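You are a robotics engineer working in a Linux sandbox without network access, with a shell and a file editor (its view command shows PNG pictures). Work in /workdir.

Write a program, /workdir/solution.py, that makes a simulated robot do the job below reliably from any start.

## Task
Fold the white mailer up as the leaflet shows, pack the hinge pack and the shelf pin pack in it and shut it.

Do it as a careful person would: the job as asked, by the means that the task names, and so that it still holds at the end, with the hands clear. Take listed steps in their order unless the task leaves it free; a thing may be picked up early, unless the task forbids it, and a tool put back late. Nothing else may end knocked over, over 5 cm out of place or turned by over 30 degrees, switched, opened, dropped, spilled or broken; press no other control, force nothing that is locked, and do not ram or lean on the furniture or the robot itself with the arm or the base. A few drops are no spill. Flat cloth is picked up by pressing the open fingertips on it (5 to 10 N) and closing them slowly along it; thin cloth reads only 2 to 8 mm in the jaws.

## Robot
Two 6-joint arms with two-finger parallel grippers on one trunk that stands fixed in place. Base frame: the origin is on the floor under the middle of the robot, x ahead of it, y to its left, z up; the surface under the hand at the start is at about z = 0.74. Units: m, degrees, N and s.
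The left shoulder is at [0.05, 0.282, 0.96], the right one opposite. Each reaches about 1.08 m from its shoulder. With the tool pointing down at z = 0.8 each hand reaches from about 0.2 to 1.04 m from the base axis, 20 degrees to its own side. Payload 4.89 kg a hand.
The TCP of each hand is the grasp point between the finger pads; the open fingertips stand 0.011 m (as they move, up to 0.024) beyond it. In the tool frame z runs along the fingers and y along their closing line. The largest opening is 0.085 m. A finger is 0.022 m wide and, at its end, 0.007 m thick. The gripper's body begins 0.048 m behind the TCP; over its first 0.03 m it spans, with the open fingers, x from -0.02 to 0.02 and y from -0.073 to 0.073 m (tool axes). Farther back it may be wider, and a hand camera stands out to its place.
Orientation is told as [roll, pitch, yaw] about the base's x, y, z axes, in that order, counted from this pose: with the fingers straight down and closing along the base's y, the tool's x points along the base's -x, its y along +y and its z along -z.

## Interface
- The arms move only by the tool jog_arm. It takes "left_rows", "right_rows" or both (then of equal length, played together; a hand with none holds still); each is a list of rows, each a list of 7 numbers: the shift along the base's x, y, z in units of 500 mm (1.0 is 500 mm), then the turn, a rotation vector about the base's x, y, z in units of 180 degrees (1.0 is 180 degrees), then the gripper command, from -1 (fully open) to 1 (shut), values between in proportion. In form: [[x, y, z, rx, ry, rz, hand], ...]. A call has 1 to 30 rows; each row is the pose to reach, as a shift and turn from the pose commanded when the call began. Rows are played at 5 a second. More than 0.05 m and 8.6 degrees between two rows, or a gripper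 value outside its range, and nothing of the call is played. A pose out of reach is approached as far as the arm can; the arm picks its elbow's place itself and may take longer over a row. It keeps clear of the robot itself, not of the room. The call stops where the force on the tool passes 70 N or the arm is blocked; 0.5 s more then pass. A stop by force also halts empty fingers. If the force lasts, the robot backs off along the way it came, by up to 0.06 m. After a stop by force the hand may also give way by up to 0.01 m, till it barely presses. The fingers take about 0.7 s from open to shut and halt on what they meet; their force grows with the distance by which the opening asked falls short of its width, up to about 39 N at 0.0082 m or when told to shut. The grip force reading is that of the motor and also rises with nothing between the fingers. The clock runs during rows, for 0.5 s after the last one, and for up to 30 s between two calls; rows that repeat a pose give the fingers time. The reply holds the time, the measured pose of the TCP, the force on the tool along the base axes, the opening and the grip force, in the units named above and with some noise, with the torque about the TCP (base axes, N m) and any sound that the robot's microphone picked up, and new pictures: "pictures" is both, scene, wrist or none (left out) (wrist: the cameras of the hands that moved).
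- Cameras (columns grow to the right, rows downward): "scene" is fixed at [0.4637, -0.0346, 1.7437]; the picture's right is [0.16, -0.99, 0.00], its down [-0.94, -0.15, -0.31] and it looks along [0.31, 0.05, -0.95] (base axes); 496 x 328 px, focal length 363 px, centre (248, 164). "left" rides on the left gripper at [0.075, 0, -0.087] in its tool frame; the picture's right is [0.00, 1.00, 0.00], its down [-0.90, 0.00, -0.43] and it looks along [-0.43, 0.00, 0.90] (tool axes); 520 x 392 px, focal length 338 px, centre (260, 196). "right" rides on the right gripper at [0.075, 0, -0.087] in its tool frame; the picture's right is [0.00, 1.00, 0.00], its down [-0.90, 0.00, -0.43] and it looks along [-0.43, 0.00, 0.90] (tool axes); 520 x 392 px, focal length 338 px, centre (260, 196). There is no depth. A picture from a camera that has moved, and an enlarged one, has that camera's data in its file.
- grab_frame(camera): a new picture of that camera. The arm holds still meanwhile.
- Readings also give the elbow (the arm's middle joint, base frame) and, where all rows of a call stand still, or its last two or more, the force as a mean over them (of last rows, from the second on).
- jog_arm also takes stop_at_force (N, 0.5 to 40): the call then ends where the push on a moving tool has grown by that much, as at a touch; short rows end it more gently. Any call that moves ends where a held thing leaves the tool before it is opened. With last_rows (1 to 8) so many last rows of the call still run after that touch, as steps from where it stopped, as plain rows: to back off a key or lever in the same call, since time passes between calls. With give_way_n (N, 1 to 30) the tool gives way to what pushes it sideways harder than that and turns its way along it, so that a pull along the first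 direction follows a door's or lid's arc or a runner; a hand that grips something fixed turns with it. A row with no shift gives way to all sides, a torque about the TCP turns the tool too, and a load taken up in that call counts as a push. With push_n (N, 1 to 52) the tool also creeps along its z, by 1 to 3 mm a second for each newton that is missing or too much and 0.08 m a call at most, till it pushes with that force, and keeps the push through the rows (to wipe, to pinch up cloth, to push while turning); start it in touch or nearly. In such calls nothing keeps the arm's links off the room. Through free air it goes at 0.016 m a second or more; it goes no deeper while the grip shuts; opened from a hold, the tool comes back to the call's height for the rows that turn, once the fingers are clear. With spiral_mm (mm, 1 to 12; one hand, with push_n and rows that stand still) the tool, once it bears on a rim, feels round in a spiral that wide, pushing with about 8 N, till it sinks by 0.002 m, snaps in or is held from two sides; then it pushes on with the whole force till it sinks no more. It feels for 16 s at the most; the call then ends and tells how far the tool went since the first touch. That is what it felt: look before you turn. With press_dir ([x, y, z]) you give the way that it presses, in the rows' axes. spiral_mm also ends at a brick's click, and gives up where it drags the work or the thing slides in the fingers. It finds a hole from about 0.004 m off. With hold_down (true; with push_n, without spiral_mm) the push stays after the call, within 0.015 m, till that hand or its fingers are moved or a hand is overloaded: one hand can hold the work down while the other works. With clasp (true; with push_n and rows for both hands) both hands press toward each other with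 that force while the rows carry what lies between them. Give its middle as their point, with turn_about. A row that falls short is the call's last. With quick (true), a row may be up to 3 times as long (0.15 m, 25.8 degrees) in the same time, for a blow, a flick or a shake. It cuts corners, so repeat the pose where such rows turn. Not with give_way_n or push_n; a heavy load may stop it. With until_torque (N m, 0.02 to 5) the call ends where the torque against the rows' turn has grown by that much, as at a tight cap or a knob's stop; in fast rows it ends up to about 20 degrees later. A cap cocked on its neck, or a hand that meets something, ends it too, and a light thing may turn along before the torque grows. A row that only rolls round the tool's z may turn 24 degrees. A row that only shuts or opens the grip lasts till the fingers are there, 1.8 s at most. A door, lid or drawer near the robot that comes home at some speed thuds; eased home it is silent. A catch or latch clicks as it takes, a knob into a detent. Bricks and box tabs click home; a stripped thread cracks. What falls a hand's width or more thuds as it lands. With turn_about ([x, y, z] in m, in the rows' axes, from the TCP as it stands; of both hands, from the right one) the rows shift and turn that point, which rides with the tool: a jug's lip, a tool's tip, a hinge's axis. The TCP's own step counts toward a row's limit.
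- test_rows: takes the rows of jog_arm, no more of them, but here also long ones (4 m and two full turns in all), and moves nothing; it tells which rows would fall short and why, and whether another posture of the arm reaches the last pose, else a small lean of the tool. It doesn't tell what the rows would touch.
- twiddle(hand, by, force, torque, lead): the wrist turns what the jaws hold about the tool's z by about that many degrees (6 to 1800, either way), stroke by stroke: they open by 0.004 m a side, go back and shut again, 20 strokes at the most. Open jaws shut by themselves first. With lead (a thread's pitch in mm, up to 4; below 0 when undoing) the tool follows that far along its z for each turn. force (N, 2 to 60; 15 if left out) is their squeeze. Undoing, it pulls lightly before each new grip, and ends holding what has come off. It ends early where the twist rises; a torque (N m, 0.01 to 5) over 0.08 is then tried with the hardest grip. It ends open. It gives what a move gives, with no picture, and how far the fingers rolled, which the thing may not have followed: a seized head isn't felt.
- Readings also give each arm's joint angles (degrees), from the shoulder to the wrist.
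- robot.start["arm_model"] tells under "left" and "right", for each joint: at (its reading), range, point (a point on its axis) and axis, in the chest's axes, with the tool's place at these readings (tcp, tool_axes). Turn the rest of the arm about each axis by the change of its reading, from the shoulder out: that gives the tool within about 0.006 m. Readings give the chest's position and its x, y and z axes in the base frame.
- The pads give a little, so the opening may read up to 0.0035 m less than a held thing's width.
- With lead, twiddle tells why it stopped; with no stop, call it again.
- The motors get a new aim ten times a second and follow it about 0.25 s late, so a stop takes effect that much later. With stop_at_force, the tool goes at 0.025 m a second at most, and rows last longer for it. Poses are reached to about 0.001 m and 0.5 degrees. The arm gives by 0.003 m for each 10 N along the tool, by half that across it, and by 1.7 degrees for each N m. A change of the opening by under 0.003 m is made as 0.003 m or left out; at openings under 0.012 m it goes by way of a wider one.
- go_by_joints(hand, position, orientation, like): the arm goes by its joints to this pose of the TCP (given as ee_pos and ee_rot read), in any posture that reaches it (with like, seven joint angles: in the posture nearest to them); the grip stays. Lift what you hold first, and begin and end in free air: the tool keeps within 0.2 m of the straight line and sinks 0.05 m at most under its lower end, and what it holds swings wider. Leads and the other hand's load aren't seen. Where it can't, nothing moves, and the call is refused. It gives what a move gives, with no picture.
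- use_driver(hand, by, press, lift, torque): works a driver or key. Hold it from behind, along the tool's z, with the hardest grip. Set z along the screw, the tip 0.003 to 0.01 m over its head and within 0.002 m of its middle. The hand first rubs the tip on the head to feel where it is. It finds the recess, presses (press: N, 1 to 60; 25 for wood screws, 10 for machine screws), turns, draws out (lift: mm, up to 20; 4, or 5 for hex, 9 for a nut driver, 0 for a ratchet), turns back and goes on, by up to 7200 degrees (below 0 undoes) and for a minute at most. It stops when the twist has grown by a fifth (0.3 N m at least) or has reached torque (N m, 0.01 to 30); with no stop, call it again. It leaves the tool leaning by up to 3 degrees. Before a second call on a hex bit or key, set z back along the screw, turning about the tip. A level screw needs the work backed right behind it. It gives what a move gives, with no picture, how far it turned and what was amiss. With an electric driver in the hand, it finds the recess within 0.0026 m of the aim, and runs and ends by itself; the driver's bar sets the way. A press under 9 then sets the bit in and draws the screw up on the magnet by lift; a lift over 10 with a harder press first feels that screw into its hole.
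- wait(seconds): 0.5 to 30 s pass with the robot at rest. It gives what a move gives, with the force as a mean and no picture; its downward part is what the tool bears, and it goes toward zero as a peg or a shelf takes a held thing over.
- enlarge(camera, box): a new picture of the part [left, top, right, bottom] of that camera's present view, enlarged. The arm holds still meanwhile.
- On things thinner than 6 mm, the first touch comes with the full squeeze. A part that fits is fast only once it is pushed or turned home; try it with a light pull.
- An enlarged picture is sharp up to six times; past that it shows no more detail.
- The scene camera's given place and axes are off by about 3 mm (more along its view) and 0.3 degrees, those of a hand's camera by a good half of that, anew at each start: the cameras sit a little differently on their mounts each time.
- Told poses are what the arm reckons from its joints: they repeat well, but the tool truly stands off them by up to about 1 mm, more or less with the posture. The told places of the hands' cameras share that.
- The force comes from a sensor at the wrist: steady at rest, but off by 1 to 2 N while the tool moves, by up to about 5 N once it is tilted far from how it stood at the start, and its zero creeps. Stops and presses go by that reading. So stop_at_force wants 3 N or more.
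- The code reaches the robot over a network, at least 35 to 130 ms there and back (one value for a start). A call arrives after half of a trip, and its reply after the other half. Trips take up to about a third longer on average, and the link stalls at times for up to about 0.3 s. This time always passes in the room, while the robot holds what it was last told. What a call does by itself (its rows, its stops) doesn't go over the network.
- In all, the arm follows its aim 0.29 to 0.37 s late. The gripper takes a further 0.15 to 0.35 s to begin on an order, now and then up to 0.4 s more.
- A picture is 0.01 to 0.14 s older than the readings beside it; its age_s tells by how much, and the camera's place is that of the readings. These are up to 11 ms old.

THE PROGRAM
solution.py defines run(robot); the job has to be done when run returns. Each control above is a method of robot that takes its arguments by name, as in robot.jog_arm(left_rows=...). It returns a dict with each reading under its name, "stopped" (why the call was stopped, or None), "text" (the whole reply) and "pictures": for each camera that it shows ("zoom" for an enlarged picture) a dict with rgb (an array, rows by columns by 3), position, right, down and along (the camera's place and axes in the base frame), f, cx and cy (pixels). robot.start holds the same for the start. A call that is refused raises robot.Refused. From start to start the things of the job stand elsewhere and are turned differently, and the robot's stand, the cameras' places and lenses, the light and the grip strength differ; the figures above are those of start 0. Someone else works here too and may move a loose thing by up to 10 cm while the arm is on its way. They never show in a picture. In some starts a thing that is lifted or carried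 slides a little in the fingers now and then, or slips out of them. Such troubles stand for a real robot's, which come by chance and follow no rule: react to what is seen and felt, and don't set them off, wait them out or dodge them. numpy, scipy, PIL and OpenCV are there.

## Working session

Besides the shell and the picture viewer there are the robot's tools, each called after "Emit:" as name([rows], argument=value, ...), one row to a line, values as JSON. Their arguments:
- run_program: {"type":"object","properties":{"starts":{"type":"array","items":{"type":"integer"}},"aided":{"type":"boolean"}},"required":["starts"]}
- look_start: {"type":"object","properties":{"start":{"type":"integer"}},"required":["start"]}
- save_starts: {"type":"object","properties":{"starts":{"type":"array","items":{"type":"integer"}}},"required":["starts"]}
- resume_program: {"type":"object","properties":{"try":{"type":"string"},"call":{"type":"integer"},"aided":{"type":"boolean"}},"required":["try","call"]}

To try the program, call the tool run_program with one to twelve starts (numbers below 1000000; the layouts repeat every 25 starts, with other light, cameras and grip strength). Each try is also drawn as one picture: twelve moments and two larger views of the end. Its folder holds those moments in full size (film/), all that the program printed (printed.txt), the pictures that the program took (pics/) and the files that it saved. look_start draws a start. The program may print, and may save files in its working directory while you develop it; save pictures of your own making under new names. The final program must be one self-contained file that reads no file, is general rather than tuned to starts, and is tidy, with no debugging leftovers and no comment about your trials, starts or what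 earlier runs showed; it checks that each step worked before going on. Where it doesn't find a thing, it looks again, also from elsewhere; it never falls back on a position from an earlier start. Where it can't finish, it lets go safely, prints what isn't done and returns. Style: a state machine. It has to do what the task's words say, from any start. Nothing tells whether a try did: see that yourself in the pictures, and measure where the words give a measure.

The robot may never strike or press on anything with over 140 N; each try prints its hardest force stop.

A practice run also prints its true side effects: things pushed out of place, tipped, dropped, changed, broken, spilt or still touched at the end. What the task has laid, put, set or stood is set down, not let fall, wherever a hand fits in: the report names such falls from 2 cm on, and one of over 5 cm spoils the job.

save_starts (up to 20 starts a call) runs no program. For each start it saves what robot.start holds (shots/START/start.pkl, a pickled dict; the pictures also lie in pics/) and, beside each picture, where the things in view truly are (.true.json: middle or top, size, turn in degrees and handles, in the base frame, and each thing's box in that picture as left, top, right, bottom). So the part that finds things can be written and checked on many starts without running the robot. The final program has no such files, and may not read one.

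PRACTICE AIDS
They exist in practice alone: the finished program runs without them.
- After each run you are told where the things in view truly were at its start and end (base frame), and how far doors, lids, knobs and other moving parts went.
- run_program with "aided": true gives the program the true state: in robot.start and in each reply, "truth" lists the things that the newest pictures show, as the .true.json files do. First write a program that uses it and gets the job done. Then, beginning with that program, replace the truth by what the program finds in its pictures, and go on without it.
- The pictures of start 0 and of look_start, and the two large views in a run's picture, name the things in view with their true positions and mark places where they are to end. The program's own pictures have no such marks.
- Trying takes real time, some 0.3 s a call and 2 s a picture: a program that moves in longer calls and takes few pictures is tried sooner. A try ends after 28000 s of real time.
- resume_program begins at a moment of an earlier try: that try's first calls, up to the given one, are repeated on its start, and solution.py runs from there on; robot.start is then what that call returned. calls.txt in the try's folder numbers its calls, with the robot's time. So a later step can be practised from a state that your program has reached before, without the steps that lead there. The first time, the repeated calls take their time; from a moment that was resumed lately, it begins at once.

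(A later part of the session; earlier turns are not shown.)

View /workdir/pics/end.png

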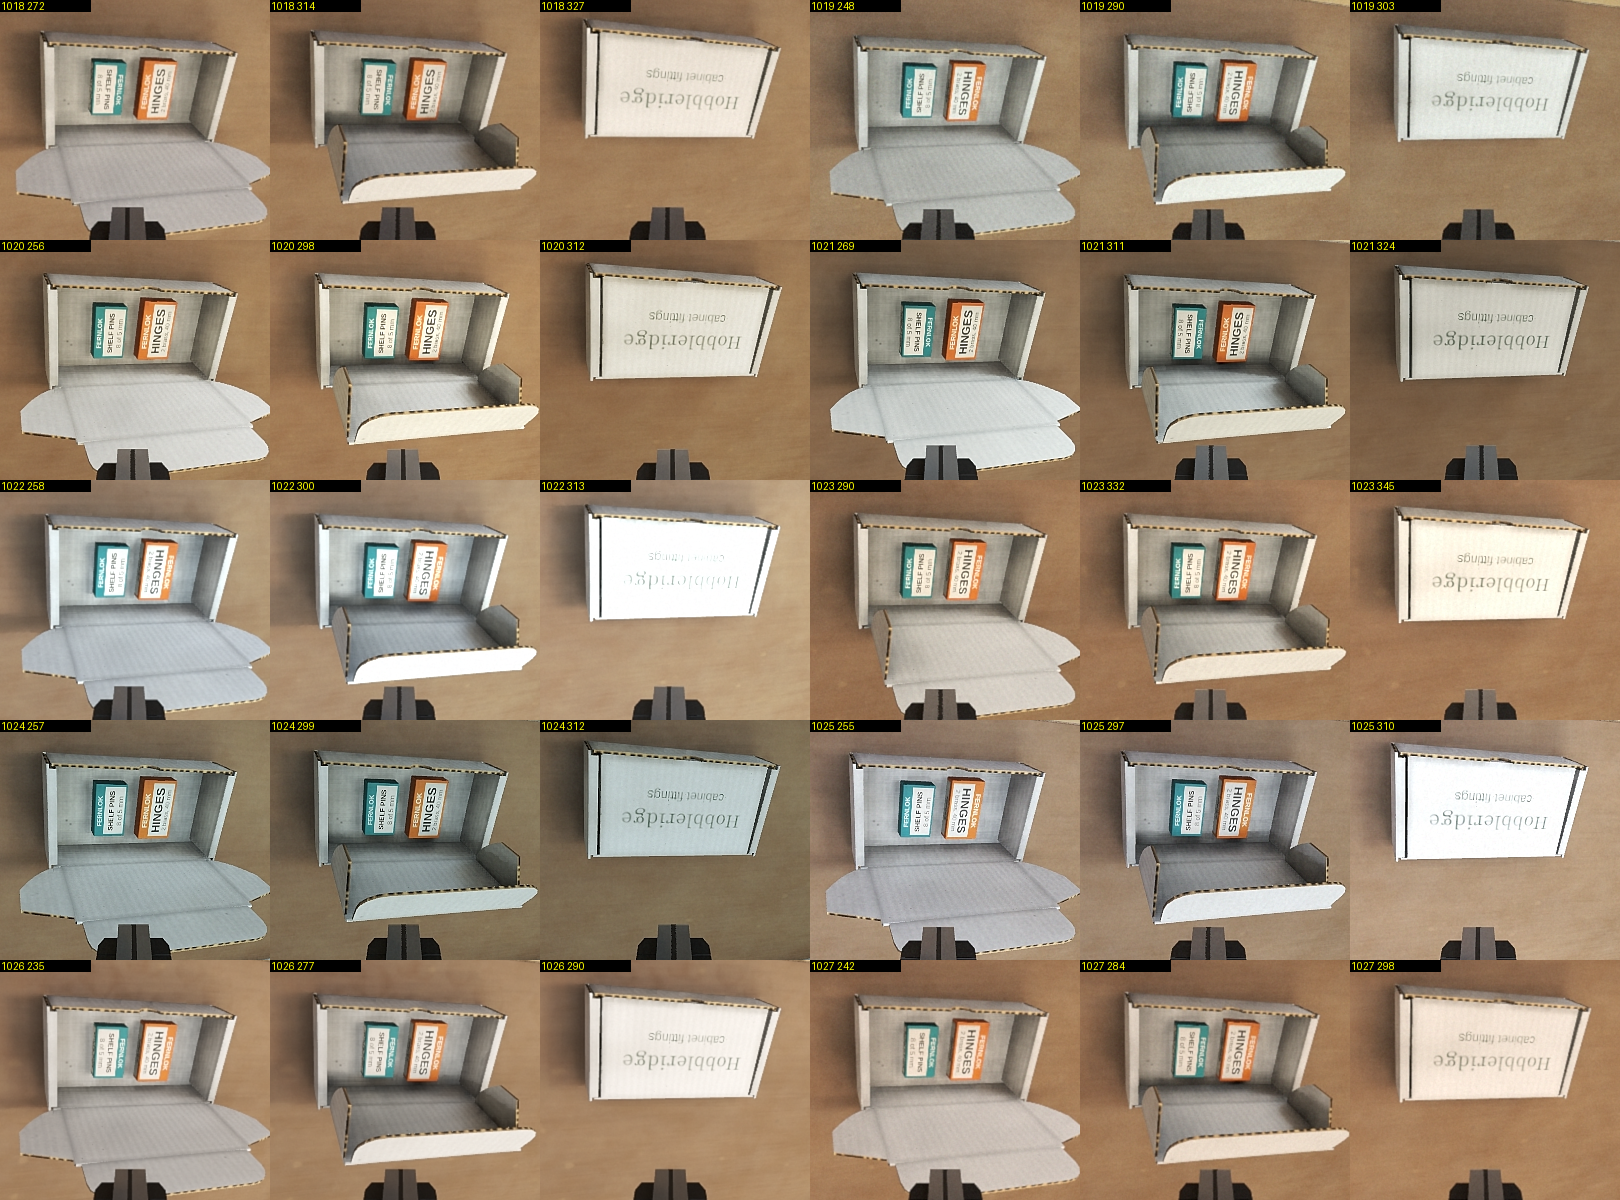

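Emit:
run_program(starts=[1028,1029,1030,1031,1032,1033,1034,1035,1036,1037,1038,1039])

```text
start 1028: the program ran to its end; ended at 533 s after 253 calls; force stops 0; side effects: none; picture: runs/072_start1028/film.png
truly, at the start (base frame, m): white mailer middle [0.777, 0.101, 0.741], turned -136.0 degrees; hinge pack middle [0.626, 0.276, 0.749], turned -171.0 degrees; white mailer inside top [0.78, 0.098, 0.743], turned -136.0 degrees; shelf pin pack middle [0.728, -0.237, 0.749], turned -144.0 degrees; white mailer right inner wall middle [0.644, -0.026, 0.741], turned to 0.0 degrees (shut 90.0, open 0.0); white mailer right wall top middle [0.665, -0.006, 0.741], turned to -0.0 degrees (shut 90.0, open 0.0); white mailer front wall middle [0.723, 0.157, 0.741], turned to 0.0 degrees (shut 90.0, open 0.0); white mailer right back ear middle [0.745, -0.036, 0.741], turned to 0.0 degrees (shut 90.0, open 0.0); white mailer right front ear middle [0.639, 0.075, 0.741], turned to -0.0 degrees (shut 90.0, open 0.0); white mailer right outer wall middle [0.687, 0.014, 0.741], turned to -0.0 degrees (shut 90.0, open 0.0); white mailer right lid wing middle [0.807, -0.085, 0.741], turned to 0.0 degrees (shut 90.0, open 0.0); white mailer left front ear middle [0.809, 0.237, 0.741], turned to -0.0 degrees (shut 90.0, open 0.0); white mailer back wall middle [0.831, 0.044, 0.741], turned to -0.0 degrees (shut 90.0, open 0.0)
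truly, at the end (base frame, m): white mailer middle [0.639, 0.002, 0.741], turned -90.0 degrees; white mailer right wall top middle [0.64, -0.093, 0.794], turned to 91.7 degrees (shut 90.0, open 0.0); white mailer lid middle [0.64, 0.002, 0.792], turned to 91.4 degrees (shut 90.0, open 0.0); white mailer right lid wing middle [0.64, -0.084, 0.773], turned to 94.9 degrees (shut 90.0, open 0.0); white mailer right inner wall middle [0.64, -0.09, 0.769], turned to 87.5 degrees (shut 90.0, open 0.0); white mailer right outer wall middle [0.64, -0.097, 0.768], turned to 89.5 degrees (shut 90.0, open 0.0); white mailer left wall top middle [0.639, 0.097, 0.794], turned to 94.0 degrees (shut 90.0, open 0.0); white mailer front wall middle [0.588, 0.002, 0.768], turned to 89.2 degrees (shut 90.0, open 0.0); white mailer tuck flap middle [0.591, 0.002, 0.767], turned to 88.1 degrees (shut 90.0, open 0.0); white mailer left front ear middle [0.61, 0.097, 0.767], turned to 89.4 degrees (shut 90.0, open 0.0); white mailer back wall middle [0.69, 0.002, 0.768], turned to 91.2 degrees (shut 90.0, open 0.0); white mailer left lid wing middle [0.64, 0.087, 0.773], turned to 94.4 degrees (shut 90.0, open 0.0); white mailer left outer wall middle [0.639, 0.1, 0.768], turned to 89.5 degrees (shut 90.0, open 0.0); white mailer left inner wall middle [0.639, 0.093, 0.768], turned to 85.2 degrees (shut 90.0, open 0.0)
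truly, parts that move: white mailer right inner wall turns from 90 (shut) to 0 (open) degrees: 0 at the start, 0 to 109.3 on the way, 87.5 at the end; white mailer right wall top turns from 90 (shut) to 0 (open) degrees: -0 at the start, -0 to 98.8 on the way, 91.7 at the end; white mailer front wall turns from 90 (shut) to 0 (open) degrees: 0 at the start, -2.1 to 147.6 on the way, 89.2 at the end; white mailer right back ear turns from 90 (shut) to 0 (open) degrees: 0 at the start, -6.1 to 159.4 on the way, 89.4 at the end; white mailer right front ear turns from 90 (shut) to 0 (open) degrees: -0 at the start, -30.9 to 166.8 on the way, 89.4 at the end; white mailer right outer wall turns from 90 (shut) to 0 (open) degrees: -0 at the start, -0 to 90.5 on the way, 89.5 at the end; white mailer right lid wing turns from 90 (shut) to 0 (open) degrees: 0 at the start, 0 to 162.4 on the way, 94.9 at the end; white mailer left front ear turns from 90 (shut) to 0 (open) degrees: -0 at the start, -30.9 to 163 on the way, 89.4 at the end
The mailer is folded, packed and shut.

start 1029: the program ran to its end; ended at 547 s after 260 calls; force stops 0; side effects: none; picture: runs/072_start1029/film.png
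truly, at the start (base frame, m): white mailer middle [0.732, -0.009, 0.741], turned 148.0 degrees; hinge pack middle [0.765, 0.38, 0.749], turned 3.0 degrees; white mailer inside top [0.73, -0.012, 0.743], turned 148.0 degrees; shelf pin pack middle [0.971, -0.128, 0.749], turned 83.0 degrees; white mailer tuck flap middle [0.611, -0.201, 0.741], turned to -0.0 degrees (shut 90.0, open 0.0); white mailer left lid wing middle [0.739, -0.197, 0.741], turned to 0.0 degrees (shut 90.0, open 0.0); white mailer lid middle [0.65, -0.14, 0.741], turned to -0.0 degrees (shut 90.0, open 0.0); white mailer left back ear middle [0.791, -0.136, 0.741], turned to 0.0 degrees (shut 90.0, open 0.0); white mailer back wall middle [0.691, -0.075, 0.741], turned to -0.0 degrees (shut 90.0, open 0.0); white mailer right lid wing middle [0.56, -0.084, 0.741], turned to 0.0 degrees (shut 90.0, open 0.0); white mailer right back ear middle [0.592, -0.011, 0.741], turned to 0.0 degrees (shut 90.0, open 0.0); white mailer left outer wall middle [0.838, -0.076, 0.741], turned to -0.0 degrees (shut 90.0, open 0.0); white mailer left wall top middle [0.863, -0.092, 0.741], turned to -0.0 degrees (shut 90.0, open 0.0); white mailer left inner wall middle [0.888, -0.107, 0.741], turned to -0.0 degrees (shut 90.0, open 0.0); white mailer right front ear middle [0.674, 0.118, 0.741], turned to -0.0 degrees (shut 90.0, open 0.0); white mailer right outer wall middle [0.627, 0.058, 0.741], turned to -0.0 degrees (shut 90.0, open 0.0)
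truly, at the end (base frame, m): white mailer middle [0.642, -0.011, 0.741], turned -93.0 degrees; white mailer right wall top middle [0.636, -0.106, 0.794], turned to 91.8 degrees (shut 90.0, open 0.0); white mailer lid middle [0.643, -0.011, 0.792], turned to 91.3 degrees (shut 90.0, open 0.0); white mailer right lid wing middle [0.638, -0.096, 0.773], turned to 95.6 degrees (shut 90.0, open 0.0); white mailer right inner wall middle [0.637, -0.102, 0.769], turned to 87.4 degrees (shut 90.0, open 0.0); white mailer right outer wall middle [0.636, -0.109, 0.768], turned to 89.5 degrees (shut 90.0, open 0.0); white mailer right back ear middle [0.665, -0.108, 0.766], turned to 89.4 degrees (shut 90.0, open 0.0); white mailer left wall top middle [0.648, 0.084, 0.794], turned to 92.1 degrees (shut 90.0, open 0.0); white mailer front wall middle [0.59, -0.008, 0.768], turned to 89.2 degrees (shut 90.0, open 0.0); white mailer tuck flap middle [0.593, -0.008, 0.767], turned to 88.2 degrees (shut 90.0, open 0.0); white mailer left front ear middle [0.619, 0.086, 0.767], turned to 89.4 degrees (shut 90.0, open 0.0); white mailer back wall middle [0.693, -0.014, 0.768], turned to 91.3 degrees (shut 90.0, open 0.0); white mailer left lid wing middle [0.648, 0.074, 0.773], turned to 96.2 degrees (shut 90.0, open 0.0); white mailer left inner wall middle [0.648, 0.08, 0.769], turned to 87.1 degrees (shut 90.0, open 0.0); white mailer left outer wall middle [0.648, 0.087, 0.768], turned to 89.5 degrees (shut 90.0, open 0.0)
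truly, parts that move: white mailer tuck flap turns from 90 (shut) to 0 (open) degrees: -0 at the start, -5.8 to 117.8 on the way, 88.2 at the end; white mailer left lid wing turns from 90 (shut) to 0 (open) degrees: 0 at the start, 0 to 164.4 on the way, 96.2 at the end; white mailer lid turns from 90 (shut) to 0 (open) degrees: -0 at the start, -30.4 to 91.4 on the way, 91.3 at the end; white mailer left back ear turns from 90 (shut) to 0 (open) degrees: 0 at the start, -6.7 to 161.5 on the way, 89.4 at the end; white mailer back wall turns from 90 (shut) to 0 (open) degrees: -0 at the start, -0 to 137.9 on the way, 91.3 at the end; white mailer right lid wing turns from 90 (shut) to 0 (open) degrees: 0 at the start, 0 to 165.4 on the way, 95.6 at the end; white mailer right back ear turns from 90 (shut) to 0 (open) degrees: 0 at the start, -6.7 to 159.8 on the way, 89.4 at the end; white mailer left outer wall turns from 90 (shut) to 0 (open) degrees: -0 at the start, -0 to 90.5 on the way, 89.5 at the end
The mailer is folded, packed and shut.

start 1030: the program ran to its end; ended at 546 s after 255 calls; force stops 0; side effects: none; picture: runs/072_start1030/film.png
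truly, at the start (base frame, m): white mailer middle [0.695, -0.064, 0.741], turned -121.0 degrees; hinge pack middle [0.735, 0.212, 0.749], turned -102.0 degrees; white mailer inside top [0.699, -0.066, 0.743], turned -121.0 degrees; shelf pin pack middle [0.933, -0.343, 0.749], turned 148.0 degrees; white mailer left front ear middle [0.69, 0.076, 0.741], turned to -0.0 degrees (shut 90.0, open 0.0); white mailer front wall middle [0.629, -0.024, 0.741], turned to 0.0 degrees (shut 90.0, open 0.0); white mailer left outer wall middle [0.76, 0.043, 0.741], turned to -0.0 degrees (shut 90.0, open 0.0); white mailer left wall top middle [0.775, 0.069, 0.741], turned to -0.0 degrees (shut 90.0, open 0.0); white mailer right lid wing middle [0.774, -0.235, 0.741], turned to 0.0 degrees (shut 90.0, open 0.0); white mailer left inner wall middle [0.79, 0.093, 0.741], turned to 0.0 degrees (shut 90.0, open 0.0); white mailer right back ear middle [0.7, -0.204, 0.741], turned to 0.0 degrees (shut 90.0, open 0.0); white mailer right inner wall middle [0.6, -0.222, 0.741], turned to 0.0 degrees (shut 90.0, open 0.0); white mailer right wall top middle [0.615, -0.197, 0.741], turned to 0.0 degrees (shut 90.0, open 0.0); white mailer right outer wall middle [0.631, -0.171, 0.741], turned to -0.0 degrees (shut 90.0, open 0.0); white mailer right front ear middle [0.569, -0.125, 0.741], turned to -0.0 degrees (shut 90.0, open 0.0); white mailer left back ear middle [0.821, -0.003, 0.741], turned to 0.0 degrees (shut 90.0, open 0.0)
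truly, at the end (base frame, m): white mailer middle [0.641, -0.004, 0.741], turned -92.0 degrees; shelf pin pack middle [0.643, -0.033, 0.752], turned 178.0 degrees; white mailer right wall top middle [0.638, -0.099, 0.794], turned to 91.8 degrees (shut 90.0, open 0.0); white mailer lid middle [0.641, -0.004, 0.792], turned to 91.3 degrees (shut 90.0, open 0.0); white mailer right lid wing middle [0.639, -0.089, 0.773], turned to 94.0 degrees (shut 90.0, open 0.0); white mailer right inner wall middle [0.638, -0.095, 0.769], turned to 87.4 degrees (shut 90.0, open 0.0); white mailer right outer wall middle [0.638, -0.102, 0.768], turned to 89.5 degrees (shut 90.0, open 0.0); white mailer left wall top middle [0.644, 0.092, 0.794], turned to 93.6 degrees (shut 90.0, open 0.0); white mailer front wall middle [0.589, -0.002, 0.768], turned to 89.1 degrees (shut 90.0, open 0.0); white mailer tuck flap middle [0.592, -0.002, 0.767], turned to 88.2 degrees (shut 90.0, open 0.0); white mailer left front ear middle [0.615, 0.092, 0.767], turned to 89.4 degrees (shut 90.0, open 0.0); white mailer back wall middle [0.692, -0.005, 0.768], turned to 91.3 degrees (shut 90.0, open 0.0); white mailer left lid wing middle [0.644, 0.081, 0.773], turned to 96.2 degrees (shut 90.0, open 0.0); white mailer left inner wall middle [0.644, 0.088, 0.768], turned to 85.7 degrees (shut 90.0, open 0.0); white mailer left outer wall middle [0.644, 0.095, 0.768], turned to 89.5 degrees (shut 90.0, open 0.0)
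truly, parts that move: white mailer left front ear turns from 90 (shut) to 0 (open) degrees: -0 at the start, -40.4 to 163.8 on the way, 89.4 at the end; white mailer front wall turns from 90 (shut) to 0 (open) degrees: 0 at the start, -2.3 to 149.8 on the way, 89.1 at the end; white mailer left outer wall turns from 90 (shut) to 0 (open) degrees: -0 at the start, -0 to 90.5 on the way, 89.5 at the end; white mailer left wall top turns from 90 (shut) to 0 (open) degrees: -0 at the start, -0 to 98.9 on the way, 93.6 at the end; white mailer right lid wing turns from 90 (shut) to 0 (open) degrees: 0 at the start, 0 to 164.1 on the way, 94 at the end; white mailer left inner wall turns from 90 (shut) to 0 (open) degrees: 0 at the start, 0 to 108.9 on the way, 85.7 at the end; white mailer right back ear turns from 90 (shut) to 0 (open) degrees: 0 at the start, -6.7 to 160.8 on the way, 89.4 at the end; white mailer right inner wall turns from 90 (shut) to 0 (open) degrees: 0 at the start, 0 to 108.5 on the way, 87.4 at the end
The mailer is folded, packed and shut.

start 1031: the program ran to its end; ended at 42 s after 30 calls; force stops 0; side effects: none; picture: runs/072_start1031/film.png
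truly, at the start (base frame, m): white mailer middle [0.799, 0.161, 0.741], turned -156.0 degrees; hinge pack middle [0.676, 0.368, 0.749], turned -108.0 degrees; white mailer inside top [0.801, 0.158, 0.743], turned -156.0 degrees; shelf pin pack middle [0.802, -0.16, 0.749], turned -2.0 degrees; white mailer right lid wing middle [0.764, -0.023, 0.741], turned to 0.0 degrees (shut 90.0, open 0.0); white mailer front wall middle [0.768, 0.233, 0.741], turned to 0.0 degrees (shut 90.0, open 0.0); white mailer right front ear middle [0.661, 0.185, 0.741], turned to -0.0 degrees (shut 90.0, open 0.0); white mailer right back ear middle [0.722, 0.044, 0.741], turned to 0.0 degrees (shut 90.0, open 0.0); white mailer left front ear middle [0.876, 0.278, 0.741], turned to -0.0 degrees (shut 90.0, open 0.0); white mailer right inner wall middle [0.631, 0.088, 0.741], turned to 0.0 degrees (shut 90.0, open 0.0); white mailer right wall top middle [0.657, 0.099, 0.741], turned to -0.0 degrees (shut 90.0, open 0.0); white mailer right outer wall middle [0.685, 0.111, 0.741], turned to -0.0 degrees (shut 90.0, open 0.0); white mailer tuck flap middle [0.89, -0.047, 0.741], turned to -0.0 degrees (shut 90.0, open 0.0); white mailer lid middle [0.861, 0.02, 0.741], turned to -0.0 degrees (shut 90.0, open 0.0); white mailer left outer wall middle [0.914, 0.211, 0.741], turned to -0.0 degrees (shut 90.0, open 0.0); white mailer left wall top middle [0.941, 0.223, 0.741], turned to -0.0 degrees (shut 90.0, open 0.0)
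truly, at the end (base frame, m): white mailer middle [0.799, 0.161, 0.741], turned -156.0 degrees; hinge pack middle [0.676, 0.368, 0.749], turned -108.0 degrees; white mailer inside top [0.801, 0.158, 0.743], turned -156.0 degrees; shelf pin pack middle [0.802, -0.16, 0.749], turned -2.0 degrees; white mailer right front ear middle [0.661, 0.185, 0.741], turned to -0.0 degrees (shut 90.0, open 0.0)
truly, parts that move: white mailer right lid wing turns from 90 (shut) to 0 (open) degrees: 0 at the start, 0 to 0 on the way, 0 at the end; white mailer front wall turns from 90 (shut) to 0 (open) degrees: 0 at the start, 0 to 0 on the way, 0 at the end; white mailer right front ear turns from 90 (shut) to 0 (open) degrees: -0 at the start, -0 to -0 on the way, -0 at the end; white mailer right back ear turns from 90 (shut) to 0 (open) degrees: 0 at the start, 0 to 0 on the way, 0 at the end; white mailer left front ear turns from 90 (shut) to 0 (open) degrees: -0 at the start, -0 to -0 on the way, -0 at the end; white mailer right inner wall turns from 90 (shut) to 0 (open) degrees: 0 at the start, 0 to 0 on the way, 0 at the end; white mailer right wall top turns from 90 (shut) to 0 (open) degrees: -0 at the start, -0 to -0 on the way, -0 at the end; white mailer right outer wall turns from 90 (shut) to 0 (open) degrees: -0 at the start, -0 to -0 on the way, -0 at the end
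In "survey", the edge of the table is not seen from both hands.
In "survey", the edge of the table is not seen from both hands.
In "survey", the edge of the table is not seen from both hands.
In "survey", the edge of the table is not seen from both hands.
Given up, since finding the mailer and the table did not succeed in 4 tries. Not done: raising the back wall, raising the front wall, folding the ears in, locking the side walls, packing the packs, folding the lid's flaps, shutting the lid.

start 1032: the program ran to its end; ended at 517 s after 249 calls; force stops 0; side effects: none; picture: runs/072_start1032/film.png
truly, at the start (base frame, m): white mailer middle [0.591, 0.133, 0.741], turned -89.0 degrees; hinge pack middle [0.771, 0.345, 0.749], turned 156.0 degrees; white mailer inside top [0.595, 0.134, 0.743], turned -89.0 degrees; shelf pin pack middle [0.861, -0.042, 0.749], turned 48.0 degrees; white mailer right inner wall middle [0.594, -0.05, 0.741], turned to 0.0 degrees (shut 90.0, open 0.0); white mailer right wall top middle [0.593, -0.021, 0.741], turned to 0.0 degrees (shut 90.0, open 0.0); white mailer right outer wall middle [0.593, 0.008, 0.741], turned to -0.0 degrees (shut 90.0, open 0.0); white mailer right back ear middle [0.669, 0.017, 0.741], turned to 0.0 degrees (shut 90.0, open 0.0); white mailer left inner wall middle [0.588, 0.317, 0.741], turned to 0.0 degrees (shut 90.0, open 0.0); white mailer left wall top middle [0.589, 0.288, 0.741], turned to 0.0 degrees (shut 90.0, open 0.0); white mailer left front ear middle [0.513, 0.25, 0.741], turned to -0.0 degrees (shut 90.0, open 0.0); white mailer right front ear middle [0.516, 0.015, 0.741], turned to -0.0 degrees (shut 90.0, open 0.0); white mailer right lid wing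 middle [0.748, 0.03, 0.741], turned to 0.0 degrees (shut 90.0, open 0.0); white mailer left outer wall middle [0.589, 0.258, 0.741], turned to -0.0 degrees (shut 90.0, open 0.0); white mailer left back ear middle [0.666, 0.252, 0.741], turned to 0.0 degrees (shut 90.0, open 0.0); white mailer front wall middle [0.513, 0.132, 0.741], turned to -0.0 degrees (shut 90.0, open 0.0)
truly, at the end (base frame, m): white mailer middle [0.594, 0.013, 0.741], turned -91.0 degrees; hinge pack middle [0.598, 0.041, 0.752], turned 179.0 degrees; white mailer inside top [0.598, 0.013, 0.743], turned -91.0 degrees; white mailer right wall top middle [0.593, -0.082, 0.795], turned to 86.9 degrees (shut 90.0, open 0.0); white mailer lid middle [0.595, 0.013, 0.792], turned to 91.2 degrees (shut 90.0, open 0.0); white mailer right lid wing middle [0.594, -0.072, 0.773], turned to 95.2 degrees (shut 90.0, open 0.0); white mailer right inner wall middle [0.593, -0.078, 0.769], turned to 92.3 degrees (shut 90.0, open 0.0); white mailer right outer wall middle [0.593, -0.085, 0.768], turned to 89.5 degrees (shut 90.0, open 0.0); white mailer left wall top middle [0.595, 0.109, 0.794], turned to 93.5 degrees (shut 90.0, open 0.0); white mailer front wall middle [0.542, 0.014, 0.768], turned to 89.1 degrees (shut 90.0, open 0.0); white mailer tuck flap middle [0.545, 0.014, 0.767], turned to 88.3 degrees (shut 90.0, open 0.0); white mailer left front ear middle [0.566, 0.109, 0.767], turned to 89.4 degrees (shut 90.0, open 0.0); white mailer back wall middle [0.645, 0.013, 0.768], turned to 91.4 degrees (shut 90.0, open 0.0); white mailer left lid wing middle [0.596, 0.098, 0.773], turned to 96.2 degrees (shut 90.0, open 0.0); white mailer left inner wall middle [0.595, 0.105, 0.768], turned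 to 85.7 degrees (shut 90.0, open 0.0); white mailer left outer wall middle [0.595, 0.112, 0.768], turned to 89.5 degrees (shut 90.0, open 0.0)
truly, parts that move: white mailer right inner wall turns from 90 (shut) to 0 (open) degrees: 0 at the start, 0 to 109.3 on the way, 92.3 at the end; white mailer right wall top turns from 90 (shut) to 0 (open) degrees: 0 at the start, 0 to 98.8 on the way, 86.9 at the end; white mailer right outer wall turns from 90 (shut) to 0 (open) degrees: -0 at the start, -0 to 90.5 on the way, 89.5 at the end; white mailer right back ear turns from 90 (shut) to 0 (open) degrees: 0 at the start, -5.8 to 161.4 on the way, 89.4 at the end; white mailer left inner wall turns from 90 (shut) to 0 (open) degrees: 0 at the start, 0 to 109.1 on the way, 85.7 at the end; white mailer left wall top turns from 90 (shut) to 0 (open) degrees: 0 at the start, 0 to 98.8 on the way, 93.5 at the end; white mailer left front ear turns from 90 (shut) to 0 (open) degrees: -0 at the start, -34.9 to 165.9 on the way, 89.4 at the end; white mailer right front ear turns from 90 (shut) to 0 (open) degrees: -0 at the start, -34.9 to 163.2 on the way, 89.4 at the end
The mailer is folded, packed and shut.

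start 1033: the program ran to its end; ended at 528 s after 244 calls; force stops 0; side effects: none; picture: runs/072_start1033/film.png
truly, at the start (base frame, m): white mailer middle [0.732, -0.091, 0.741], turned -68.0 degrees; hinge pack middle [0.882, 0.114, 0.749], turned -54.0 degrees; white mailer inside top [0.736, -0.09, 0.743], turned -68.0 degrees; shelf pin pack middle [0.764, -0.37, 0.749], turned 83.0 degrees; white mailer right front ear middle [0.704, -0.228, 0.741], turned to -0.0 degrees (shut 90.0, open 0.0); white mailer right wall top middle [0.789, -0.235, 0.741], turned to -0.0 degrees (shut 90.0, open 0.0); white mailer right inner wall middle [0.8, -0.262, 0.741], turned to 0.0 degrees (shut 90.0, open 0.0); white mailer right outer wall middle [0.778, -0.207, 0.741], turned to -0.0 degrees (shut 90.0, open 0.0); white mailer front wall middle [0.66, -0.12, 0.741], turned to 0.0 degrees (shut 90.0, open 0.0); white mailer right back ear middle [0.847, -0.172, 0.741], turned to 0.0 degrees (shut 90.0, open 0.0); white mailer left inner wall middle [0.664, 0.08, 0.741], turned to 0.0 degrees (shut 90.0, open 0.0); white mailer left wall top middle [0.675, 0.053, 0.741], turned to -0.0 degrees (shut 90.0, open 0.0); white mailer left front ear middle [0.618, -0.011, 0.741], turned to -0.0 degrees (shut 90.0, open 0.0); white mailer left outer wall middle [0.686, 0.025, 0.741], turned to -0.0 degrees (shut 90.0, open 0.0); white mailer back wall middle [0.805, -0.062, 0.741], turned to -0.0 degrees (shut 90.0, open 0.0); white mailer right lid wing middle [0.915, -0.132, 0.741], turned to 0.0 degrees (shut 90.0, open 0.0)
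truly, at the end (base frame, m): white mailer middle [0.646, 0.011, 0.741], turned -92.0 degrees; white mailer right wall top middle [0.643, -0.085, 0.795], turned to 89.8 degrees (shut 90.0, open 0.0); white mailer lid middle [0.646, 0.011, 0.793], turned to 90.7 degrees (shut 90.0, open 0.0); white mailer right lid wing middle [0.644, -0.075, 0.774], turned to 92.8 degrees (shut 90.0, open 0.0); white mailer right inner wall middle [0.643, -0.081, 0.769], turned to 89.4 degrees (shut 90.0, open 0.0); white mailer right outer wall middle [0.643, -0.088, 0.768], turned to 89.5 degrees (shut 90.0, open 0.0); white mailer left wall top middle [0.648, 0.106, 0.794], turned to 91.2 degrees (shut 90.0, open 0.0); white mailer tuck flap middle [0.597, 0.012, 0.768], turned to 88.8 degrees (shut 90.0, open 0.0); white mailer front wall middle [0.594, 0.012, 0.768], turned to 89.3 degrees (shut 90.0, open 0.0); white mailer left front ear middle [0.619, 0.107, 0.767], turned to 89.4 degrees (shut 90.0, open 0.0); white mailer back wall middle [0.697, 0.009, 0.768], turned to 91.2 degrees (shut 90.0, open 0.0); white mailer left lid wing middle [0.649, 0.096, 0.774], turned to 95.5 degrees (shut 90.0, open 0.0); white mailer left inner wall middle [0.648, 0.102, 0.769], turned to 88.0 degrees (shut 90.0, open 0.0); white mailer left outer wall middle [0.648, 0.109, 0.768], turned to 89.5 degrees (shut 90.0, open 0.0)
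truly, parts that move: white mailer right front ear turns from 90 (shut) to 0 (open) degrees: -0 at the start, -31.1 to 161.3 on the way, 89.4 at the end; white mailer right wall top turns from 90 (shut) to 0 (open) degrees: -0 at the start, -0 to 98.4 on the way, 89.8 at the end; white mailer right inner wall turns from 90 (shut) to 0 (open) degrees: 0 at the start, 0 to 109.7 on the way, 89.4 at the end; white mailer right outer wall turns from 90 (shut) to 0 (open) degrees: -0 at the start, -0 to 90.5 on the way, 89.5 at the end; white mailer front wall turns from 90 (shut) to 0 (open) degrees: 0 at the start, -2.2 to 147.6 on the way, 89.3 at the end; white mailer right back ear turns from 90 (shut) to 0 (open) degrees: 0 at the start, -6.4 to 160.1 on the way, 89.4 at the end; white mailer left inner wall turns from 90 (shut) to 0 (open) degrees: 0 at the start, 0 to 108.4 on the way, 88 at the end; white mailer left wall top turns from 90 (shut) to 0 (open) degrees: -0 at the start, -0 to 98.8 on the way, 91.2 at the end
The mailer is folded, packed and shut.

start 1034: the program ran to its end; ended at 682 s after 351 calls; force stops 0; side effects: none; picture: runs/072_start1034/film.png
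truly, at the start (base frame, m): white mailer middle [0.766, 0.036, 0.741], turned 79.0 degrees; hinge pack middle [0.827, 0.521, 0.749], turned -104.0 degrees; white mailer inside top [0.762, 0.037, 0.743], turned 79.0 degrees; shelf pin pack middle [0.986, -0.082, 0.749], turned -33.0 degrees; white mailer left inner wall middle [0.73, -0.144, 0.741], turned to 0.0 degrees (shut 90.0, open 0.0); white mailer left back ear middle [0.668, -0.064, 0.741], turned to 0.0 degrees (shut 90.0, open 0.0); white mailer left wall top middle [0.736, -0.115, 0.741], turned to 0.0 degrees (shut 90.0, open 0.0); white mailer left lid wing middle [0.593, -0.037, 0.741], turned to 0.0 degrees (shut 90.0, open 0.0); white mailer left outer wall middle [0.742, -0.086, 0.741], turned to -0.0 degrees (shut 90.0, open 0.0); white mailer right inner wall middle [0.802, 0.217, 0.741], turned to 0.0 degrees (shut 90.0, open 0.0); white mailer right back ear middle [0.714, 0.166, 0.741], turned to 0.0 degrees (shut 90.0, open 0.0); white mailer right lid wing middle [0.635, 0.171, 0.741], turned to 0.0 degrees (shut 90.0, open 0.0); white mailer right wall top middle [0.797, 0.188, 0.741], turned to -0.0 degrees (shut 90.0, open 0.0); white mailer left front ear middle [0.819, -0.093, 0.741], turned to -0.0 degrees (shut 90.0, open 0.0); white mailer right outer wall middle [0.791, 0.159, 0.741], turned to -0.0 degrees (shut 90.0, open 0.0); white mailer lid middle [0.615, 0.067, 0.741], turned to -0.0 degrees (shut 90.0, open 0.0)
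truly, at the end (base frame, m): white mailer middle [0.647, -0.001, 0.741], turned -92.0 degrees; hinge pack middle [0.652, 0.03, 0.752], turned 178.0 degrees; white mailer inside top [0.651, -0.001, 0.743], turned -92.0 degrees; white mailer right wall top middle [0.645, -0.096, 0.794], turned to 92.2 degrees (shut 90.0, open 0.0); white mailer lid middle [0.648, -0.001, 0.792], turned to 91.3 degrees (shut 90.0, open 0.0); white mailer right lid wing middle [0.645, -0.086, 0.773], turned to 95.2 degrees (shut 90.0, open 0.0); white mailer right inner wall middle [0.645, -0.092, 0.769], turned to 87.0 degrees (shut 90.0, open 0.0); white mailer right outer wall middle [0.644, -0.099, 0.768], turned to 89.5 degrees (shut 90.0, open 0.0); white mailer left wall top middle [0.65, 0.095, 0.794], turned to 92.5 degrees (shut 90.0, open 0.0); white mailer front wall middle [0.595, 0.001, 0.768], turned to 89.1 degrees (shut 90.0, open 0.0); white mailer tuck flap middle [0.598, 0.001, 0.767], turned to 88.2 degrees (shut 90.0, open 0.0); white mailer left front ear middle [0.621, 0.095, 0.767], turned to 89.4 degrees (shut 90.0, open 0.0); white mailer back wall middle [0.698, -0.002, 0.768], turned to 91.4 degrees (shut 90.0, open 0.0); white mailer left lid wing middle [0.65, 0.084, 0.773], turned to 96.0 degrees (shut 90.0, open 0.0); white mailer left inner wall middle [0.65, 0.091, 0.769], turned to 86.7 degrees (shut 90.0, open 0.0); white mailer left outer wall middle [0.65, 0.098, 0.768], turned to 89.5 degrees (shut 90.0, open 0.0)
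truly, parts that move: white mailer left inner wall turns from 90 (shut) to 0 (open) degrees: 0 at the start, 0 to 108.9 on the way, 86.7 at the end; white mailer left back ear turns from 90 (shut) to 0 (open) degrees: 0 at the start, -6.7 to 163.5 on the way, 89.4 at the end; white mailer left wall top turns from 90 (shut) to 0 (open) degrees: 0 at the start, 0 to 98.6 on the way, 92.5 at the end; white mailer left lid wing turns from 90 (shut) to 0 (open) degrees: 0 at the start, 0 to 164.5 on the way, 96 at the end; white mailer left outer wall turns from 90 (shut) to 0 (open) degrees: -0 at the start, -0 to 90.5 on the way, 89.5 at the end; white mailer right inner wall turns from 90 (shut) to 0 (open) degrees: 0 at the start, 0 to 109 on the way, 87 at the end; white mailer right back ear turns from 90 (shut) to 0 (open) degrees: 0 at the start, -6.7 to 160.1 on the way, 89.4 at the end; white mailer right lid wing turns from 90 (shut) to 0 (open) degrees: 0 at the start, 0 to 162.8 on the way, 95.2 at the end
In "pack", the robot refused a call: row 1 steps farther than a row can; nothing moved.
In "pack", the hinge pack is no longer where it was.
In "pack", the hinge pack is no longer where it was.
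In "pack", the hinge pack is not between the fingers.
In "pack", the hinge pack is not between the fingers.
The mailer is folded, packed and shut.

start 1035: the program ran to its end; ended at 574 s after 277 calls; force stops 0; side effects: none; picture: runs/072_start1035/film.png
truly, at the start (base frame, m): white mailer middle [0.719, 0.004, 0.741], turned 155.0 degrees; hinge pack middle [0.785, 0.171, 0.749], turned 74.0 degrees; white mailer inside top [0.717, 0.001, 0.743], turned 155.0 degrees; shelf pin pack middle [0.896, -0.317, 0.749], turned -169.0 degrees; white mailer right front ear middle [0.646, 0.124, 0.741], turned to -0.0 degrees (shut 90.0, open 0.0); white mailer right inner wall middle [0.553, 0.083, 0.741], turned to -0.0 degrees (shut 90.0, open 0.0); white mailer right wall top middle [0.579, 0.071, 0.741], turned to -0.0 degrees (shut 90.0, open 0.0); white mailer right outer wall middle [0.606, 0.058, 0.741], turned to -0.0 degrees (shut 90.0, open 0.0); white mailer front wall middle [0.753, 0.074, 0.741], turned to 0.0 degrees (shut 90.0, open 0.0); white mailer tuck flap middle [0.621, -0.201, 0.741], turned to -0.0 degrees (shut 90.0, open 0.0); white mailer left lid wing middle [0.748, -0.182, 0.741], turned to 0.0 degrees (shut 90.0, open 0.0); white mailer lid middle [0.653, -0.135, 0.741], turned to -0.0 degrees (shut 90.0, open 0.0); white mailer right back ear middle [0.58, -0.015, 0.741], turned to 0.0 degrees (shut 90.0, open 0.0); white mailer left back ear middle [0.792, -0.115, 0.741], turned to 0.0 degrees (shut 90.0, open 0.0); white mailer left front ear middle [0.858, 0.023, 0.741], turned to -0.0 degrees (shut 90.0, open 0.0)
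truly, at the end (base frame, m): white mailer middle [0.642, -0.005, 0.741], turned -88.0 degrees; hinge pack middle [0.646, 0.024, 0.752], turned 2.0 degrees; white mailer right wall top middle [0.646, -0.1, 0.794], turned to 91.9 degrees (shut 90.0, open 0.0); white mailer lid middle [0.643, -0.005, 0.792], turned to 91.3 degrees (shut 90.0, open 0.0); white mailer right lid wing middle [0.646, -0.09, 0.773], turned to 94.4 degrees (shut 90.0, open 0.0); white mailer right inner wall middle [0.646, -0.096, 0.769], turned to 87.3 degrees (shut 90.0, open 0.0); white mailer right outer wall middle [0.646, -0.103, 0.768], turned to 89.5 degrees (shut 90.0, open 0.0); white mailer left wall top middle [0.638, 0.09, 0.794], turned to 93.1 degrees (shut 90.0, open 0.0); white mailer front wall middle [0.59, -0.007, 0.768], turned to 89.1 degrees (shut 90.0, open 0.0); white mailer tuck flap middle [0.593, -0.007, 0.767], turned to 88.2 degrees (shut 90.0, open 0.0); white mailer left front ear middle [0.609, 0.089, 0.767], turned to 89.4 degrees (shut 90.0, open 0.0); white mailer back wall middle [0.693, -0.003, 0.768], turned to 91.3 degrees (shut 90.0, open 0.0); white mailer left lid wing middle [0.639, 0.08, 0.773], turned to 96.2 degrees (shut 90.0, open 0.0); white mailer left inner wall middle [0.639, 0.087, 0.768], turned to 86.1 degrees (shut 90.0, open 0.0); white mailer left outer wall middle [0.638, 0.094, 0.768], turned to 89.5 degrees (shut 90.0, open 0.0)
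truly, parts that move: white mailer right front ear turns from 90 (shut) to 0 (open) degrees: -0 at the start, -35.8 to 161.3 on the way, 89.4 at the end; white mailer right inner wall turns from 90 (shut) to 0 (open) degrees: -0 at the start, -0 to 109 on the way, 87.3 at the end; white mailer right wall top turns from 90 (shut) to 0 (open) degrees: -0 at the start, -0 to 98.7 on the way, 91.9 at the end; white mailer right outer wall turns from 90 (shut) to 0 (open) degrees: -0 at the start, -0 to 90.5 on the way, 89.5 at the end; white mailer front wall turns from 90 (shut) to 0 (open) degrees: 0 at the start, -2.1 to 148.7 on the way, 89.1 at the end; white mailer tuck flap turns from 90 (shut) to 0 (open) degrees: -0 at the start, -6.1 to 118.5 on the way, 88.2 at the end; white mailer left lid wing turns from 90 (shut) to 0 (open) degrees: 0 at the start, 0 to 164.5 on the way, 96.2 at the end; white mailer lid turns from 90 (shut) to 0 (open) degrees: -0 at the start, -30 to 91.3 on the way, 91.3 at the end
In "pack", the fingers met something beside the hinge pack.
The mailer is folded, packed and shut.

start 1036: the program ran to its end; ended at 584 s after 269 calls; force stops 0; side effects: none; picture: runs/072_start1036/film.png
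truly, at the start (base frame, m): white mailer middle [0.734, -0.09, 0.741], turned 118.0 degrees; hinge pack middle [0.693, 0.184, 0.749], turned -161.0 degrees; white mailer inside top [0.731, -0.092, 0.743], turned 118.0 degrees; shelf pin pack middle [0.791, -0.346, 0.749], turned -9.0 degrees; white mailer left lid wing middle [0.647, -0.256, 0.741], turned to 0.0 degrees (shut 90.0, open 0.0); white mailer tuck flap middle [0.534, -0.197, 0.741], turned to -0.0 degrees (shut 90.0, open 0.0); white mailer left back ear middle [0.722, -0.229, 0.741], turned to 0.0 degrees (shut 90.0, open 0.0); white mailer lid middle [0.598, -0.162, 0.741], turned to -0.0 degrees (shut 90.0, open 0.0); white mailer right inner wall middle [0.648, 0.072, 0.741], turned to 0.0 degrees (shut 90.0, open 0.0); white mailer right wall top middle [0.661, 0.047, 0.741], turned to 0.0 degrees (shut 90.0, open 0.0); white mailer right back ear middle [0.612, -0.022, 0.741], turned to 0.0 degrees (shut 90.0, open 0.0); white mailer right outer wall middle [0.675, 0.02, 0.741], turned to -0.0 degrees (shut 90.0, open 0.0); white mailer back wall middle [0.665, -0.127, 0.741], turned to -0.0 degrees (shut 90.0, open 0.0); white mailer right lid wing middle [0.547, -0.069, 0.741], turned to 0.0 degrees (shut 90.0, open 0.0); white mailer left wall top middle [0.807, -0.227, 0.741], turned to -0.0 degrees (shut 90.0, open 0.0); white mailer left inner wall middle [0.821, -0.252, 0.741], turned to -0.0 degrees (shut 90.0, open 0.0)
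truly, at the end (base frame, m): white mailer middle [0.643, -0.005, 0.741], turned -94.0 degrees; shelf pin pack middle [0.645, -0.033, 0.752], turned -4.0 degrees; white mailer right wall top middle [0.637, -0.1, 0.794], turned to 91.8 degrees (shut 90.0, open 0.0); white mailer lid middle [0.644, -0.005, 0.792], turned to 91.3 degrees (shut 90.0, open 0.0); white mailer right lid wing middle [0.639, -0.09, 0.773], turned to 95.5 degrees (shut 90.0, open 0.0); white mailer right inner wall middle [0.638, -0.096, 0.769], turned to 87.4 degrees (shut 90.0, open 0.0); white mailer right outer wall middle [0.637, -0.103, 0.768], turned to 89.5 degrees (shut 90.0, open 0.0); white mailer left wall top middle [0.65, 0.09, 0.794], turned to 92.4 degrees (shut 90.0, open 0.0); white mailer front wall middle [0.592, -0.001, 0.768], turned to 89.1 degrees (shut 90.0, open 0.0); white mailer tuck flap middle [0.595, -0.001, 0.767], turned to 88.2 degrees (shut 90.0, open 0.0); white mailer left front ear middle [0.62, 0.092, 0.767], turned to 89.4 degrees (shut 90.0, open 0.0); white mailer back wall middle [0.694, -0.008, 0.768], turned to 91.3 degrees (shut 90.0, open 0.0); white mailer left lid wing middle [0.649, 0.08, 0.773], turned to 96.2 degrees (shut 90.0, open 0.0); white mailer left inner wall middle [0.649, 0.087, 0.769], turned to 86.8 degrees (shut 90.0, open 0.0); white mailer left outer wall middle [0.65, 0.094, 0.768], turned to 89.5 degrees (shut 90.0, open 0.0)
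truly, parts that move: white mailer left lid wing turns from 90 (shut) to 0 (open) degrees: 0 at the start, 0 to 164.5 on the way, 96.2 at the end; white mailer tuck flap turns from 90 (shut) to 0 (open) degrees: -0 at the start, -6.7 to 119 on the way, 88.2 at the end; white mailer left back ear turns from 90 (shut) to 0 (open) degrees: 0 at the start, -7.1 to 161.6 on the way, 89.4 at the end; white mailer lid turns from 90 (shut) to 0 (open) degrees: -0 at the start, -29.3 to 91.3 on the way, 91.3 at the end; white mailer right inner wall turns from 90 (shut) to 0 (open) degrees: 0 at the start, 0 to 109.5 on the way, 87.4 at the end; white mailer right wall top turns from 90 (shut) to 0 (open) degrees: 0 at the start, 0 to 98.5 on the way, 91.8 at the end; white mailer right back ear turns from 90 (shut) to 0 (open) degrees: 0 at the start, -7.1 to 159.9 on the way, 89.4 at the end; white mailer right outer wall turns from 90 (shut) to 0 (open) degrees: -0 at the start, -0 to 90.5 on the way, 89.5 at the end
The mailer is folded, packed and shut.

start 1037: the program ran to its end; ended at 608 s after 273 calls; force stops 0; side effects: none; picture: runs/072_start1037/film.png
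truly, at the start (base frame, m): white mailer middle [0.885, -0.054, 0.741], turned 96.0 degrees; hinge pack middle [0.834, 0.224, 0.749], turned 30.0 degrees; white mailer inside top [0.881, -0.054, 0.743], turned 96.0 degrees; shelf pin pack middle [0.883, -0.341, 0.749], turned -64.0 degrees; white mailer right lid wing middle [0.72, 0.035, 0.741], turned to 0.0 degrees (shut 90.0, open 0.0); white mailer right back ear middle [0.797, 0.055, 0.741], turned to 0.0 degrees (shut 90.0, open 0.0); white mailer right inner wall middle [0.866, 0.129, 0.741], turned to 0.0 degrees (shut 90.0, open 0.0); white mailer right wall top middle [0.869, 0.1, 0.741], turned to -0.0 degrees (shut 90.0, open 0.0); white mailer left lid wing middle [0.743, -0.176, 0.741], turned to 0.0 degrees (shut 90.0, open 0.0); white mailer right outer wall middle [0.872, 0.071, 0.741], turned to -0.0 degrees (shut 90.0, open 0.0); white mailer left back ear middle [0.822, -0.178, 0.741], turned to 0.0 degrees (shut 90.0, open 0.0); white mailer lid middle [0.732, -0.07, 0.741], turned to -0.0 degrees (shut 90.0, open 0.0); white mailer tuck flap middle [0.66, -0.078, 0.741], turned to -0.0 degrees (shut 90.0, open 0.0); white mailer left inner wall middle [0.905, -0.236, 0.741], turned to -0.0 degrees (shut 90.0, open 0.0); white mailer back wall middle [0.808, -0.062, 0.741], turned to -0.0 degrees (shut 90.0, open 0.0); white mailer left wall top middle [0.902, -0.208, 0.741], turned to -0.0 degrees (shut 90.0, open 0.0)
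truly, at the end (base frame, m): white mailer middle [0.769, -0.001, 0.741], turned -92.0 degrees; white mailer right wall top middle [0.765, -0.096, 0.794], turned to 90.8 degrees (shut 90.0, open 0.0); white mailer lid middle [0.769, -0.001, 0.792], turned to 91.4 degrees (shut 90.0, open 0.0); white mailer right lid wing middle [0.766, -0.087, 0.773], turned to 94.6 degrees (shut 90.0, open 0.0); white mailer right inner wall middle [0.765, -0.093, 0.769], turned to 88.4 degrees (shut 90.0, open 0.0); white mailer right outer wall middle [0.765, -0.1, 0.768], turned to 89.5 degrees (shut 90.0, open 0.0); white mailer left wall top middle [0.772, 0.094, 0.794], turned to 93.4 degrees (shut 90.0, open 0.0); white mailer front wall middle [0.717, 0.001, 0.768], turned to 89.2 degrees (shut 90.0, open 0.0); white mailer tuck flap middle [0.72, 0.001, 0.767], turned to 88.1 degrees (shut 90.0, open 0.0); white mailer left front ear middle [0.743, 0.095, 0.767], turned to 89.4 degrees (shut 90.0, open 0.0); white mailer back wall middle [0.819, -0.003, 0.768], turned to 91.3 degrees (shut 90.0, open 0.0); white mailer left lid wing middle [0.773, 0.084, 0.773], turned to 96.2 degrees (shut 90.0, open 0.0); white mailer left inner wall middle [0.772, 0.09, 0.768], turned to 85.9 degrees (shut 90.0, open 0.0); white mailer left outer wall middle [0.773, 0.097, 0.768], turned to 89.5 degrees (shut 90.0, open 0.0)
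truly, parts that move: white mailer right lid wing turns from 90 (shut) to 0 (open) degrees: 0 at the start, 0 to 162.2 on the way, 94.6 at the end; white mailer right back ear turns from 90 (shut) to 0 (open) degrees: 0 at the start, -7.3 to 161.5 on the way, 89.4 at the end; white mailer right inner wall turns from 90 (shut) to 0 (open) degrees: 0 at the start, 0 to 108.6 on the way, 88.4 at the end; white mailer right wall top turns from 90 (shut) to 0 (open) degrees: -0 at the start, -0 to 98.1 on the way, 90.8 at the end; white mailer left lid wing turns from 90 (shut) to 0 (open) degrees: 0 at the start, 0 to 164.7 on the way, 96.2 at the end; white mailer right outer wall turns from 90 (shut) to 0 (open) degrees: -0 at the start, -0 to 90.5 on the way, 89.5 at the end; white mailer left back ear turns from 90 (shut) to 0 (open) degrees: 0 at the start, -7.3 to 160.6 on the way, 89.4 at the end; white mailer lid turns from 90 (shut) to 0 (open) degrees: -0 at the start, -29.8 to 91.4 on the way, 91.4 at the end
The mailer is folded, packed and shut.

start 1038: the program ran to its end; ended at 523 s after 258 calls; force stops 0; side effects: none; picture: runs/072_start1038/film.png
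truly, at the start (base frame, m): white mailer middle [0.737, 0.029, 0.741], turned -81.0 degrees; hinge pack middle [0.849, 0.255, 0.749], turned 135.0 degrees; white mailer inside top [0.741, 0.03, 0.743], turned -81.0 degrees; shelf pin pack middle [0.965, -0.186, 0.749], turned 160.0 degrees; white mailer left inner wall middle [0.709, 0.211, 0.741], turned to 0.0 degrees (shut 90.0, open 0.0); white mailer left wall top middle [0.714, 0.182, 0.741], turned to -0.0 degrees (shut 90.0, open 0.0); white mailer left outer wall middle [0.718, 0.152, 0.741], turned to -0.0 degrees (shut 90.0, open 0.0); white mailer right front ear middle [0.679, -0.099, 0.741], turned to -0.0 degrees (shut 90.0, open 0.0); white mailer left back ear middle [0.795, 0.156, 0.741], turned to 0.0 degrees (shut 90.0, open 0.0); white mailer left front ear middle [0.644, 0.133, 0.741], turned to -0.0 degrees (shut 90.0, open 0.0); white mailer front wall middle [0.66, 0.017, 0.741], turned to 0.0 degrees (shut 90.0, open 0.0); white mailer left lid wing middle [0.874, 0.157, 0.741], turned to 0.0 degrees (shut 90.0, open 0.0); white mailer right wall top middle [0.761, -0.124, 0.741], turned to -0.0 degrees (shut 90.0, open 0.0); white mailer right inner wall middle [0.765, -0.153, 0.741], turned to 0.0 degrees (shut 90.0, open 0.0); white mailer right outer wall middle [0.756, -0.095, 0.741], turned to -0.0 degrees (shut 90.0, open 0.0); white mailer back wall middle [0.814, 0.041, 0.741], turned to -0.0 degrees (shut 90.0, open 0.0)
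truly, at the end (base frame, m): white mailer middle [0.694, 0.002, 0.741], turned -93.0 degrees; shelf pin pack middle [0.699, -0.028, 0.752], turned 177.0 degrees; white mailer right wall top middle [0.69, -0.093, 0.794], turned to 90.9 degrees (shut 90.0, open 0.0); white mailer lid middle [0.695, 0.002, 0.792], turned to 91.3 degrees (shut 90.0, open 0.0); white mailer right lid wing middle [0.691, -0.083, 0.773], turned to 94.8 degrees (shut 90.0, open 0.0); white mailer right inner wall middle [0.69, -0.089, 0.769], turned to 88.4 degrees (shut 90.0, open 0.0); white mailer right outer wall middle [0.69, -0.096, 0.768], turned to 89.5 degrees (shut 90.0, open 0.0); white mailer left wall top middle [0.699, 0.097, 0.794], turned to 92.0 degrees (shut 90.0, open 0.0); white mailer front wall middle [0.643, 0.004, 0.768], turned to 89.1 degrees (shut 90.0, open 0.0); white mailer tuck flap middle [0.646, 0.004, 0.767], turned to 88.2 degrees (shut 90.0, open 0.0); white mailer left front ear middle [0.669, 0.098, 0.767], turned to 89.4 degrees (shut 90.0, open 0.0); white mailer back wall middle [0.745, 0.0, 0.768], turned to 91.3 degrees (shut 90.0, open 0.0); white mailer left lid wing middle [0.699, 0.087, 0.773], turned to 96.8 degrees (shut 90.0, open 0.0); white mailer left inner wall middle [0.699, 0.093, 0.769], turned to 87.2 degrees (shut 90.0, open 0.0); white mailer left outer wall middle [0.699, 0.1, 0.768], turned to 89.5 degrees (shut 90.0, open 0.0)
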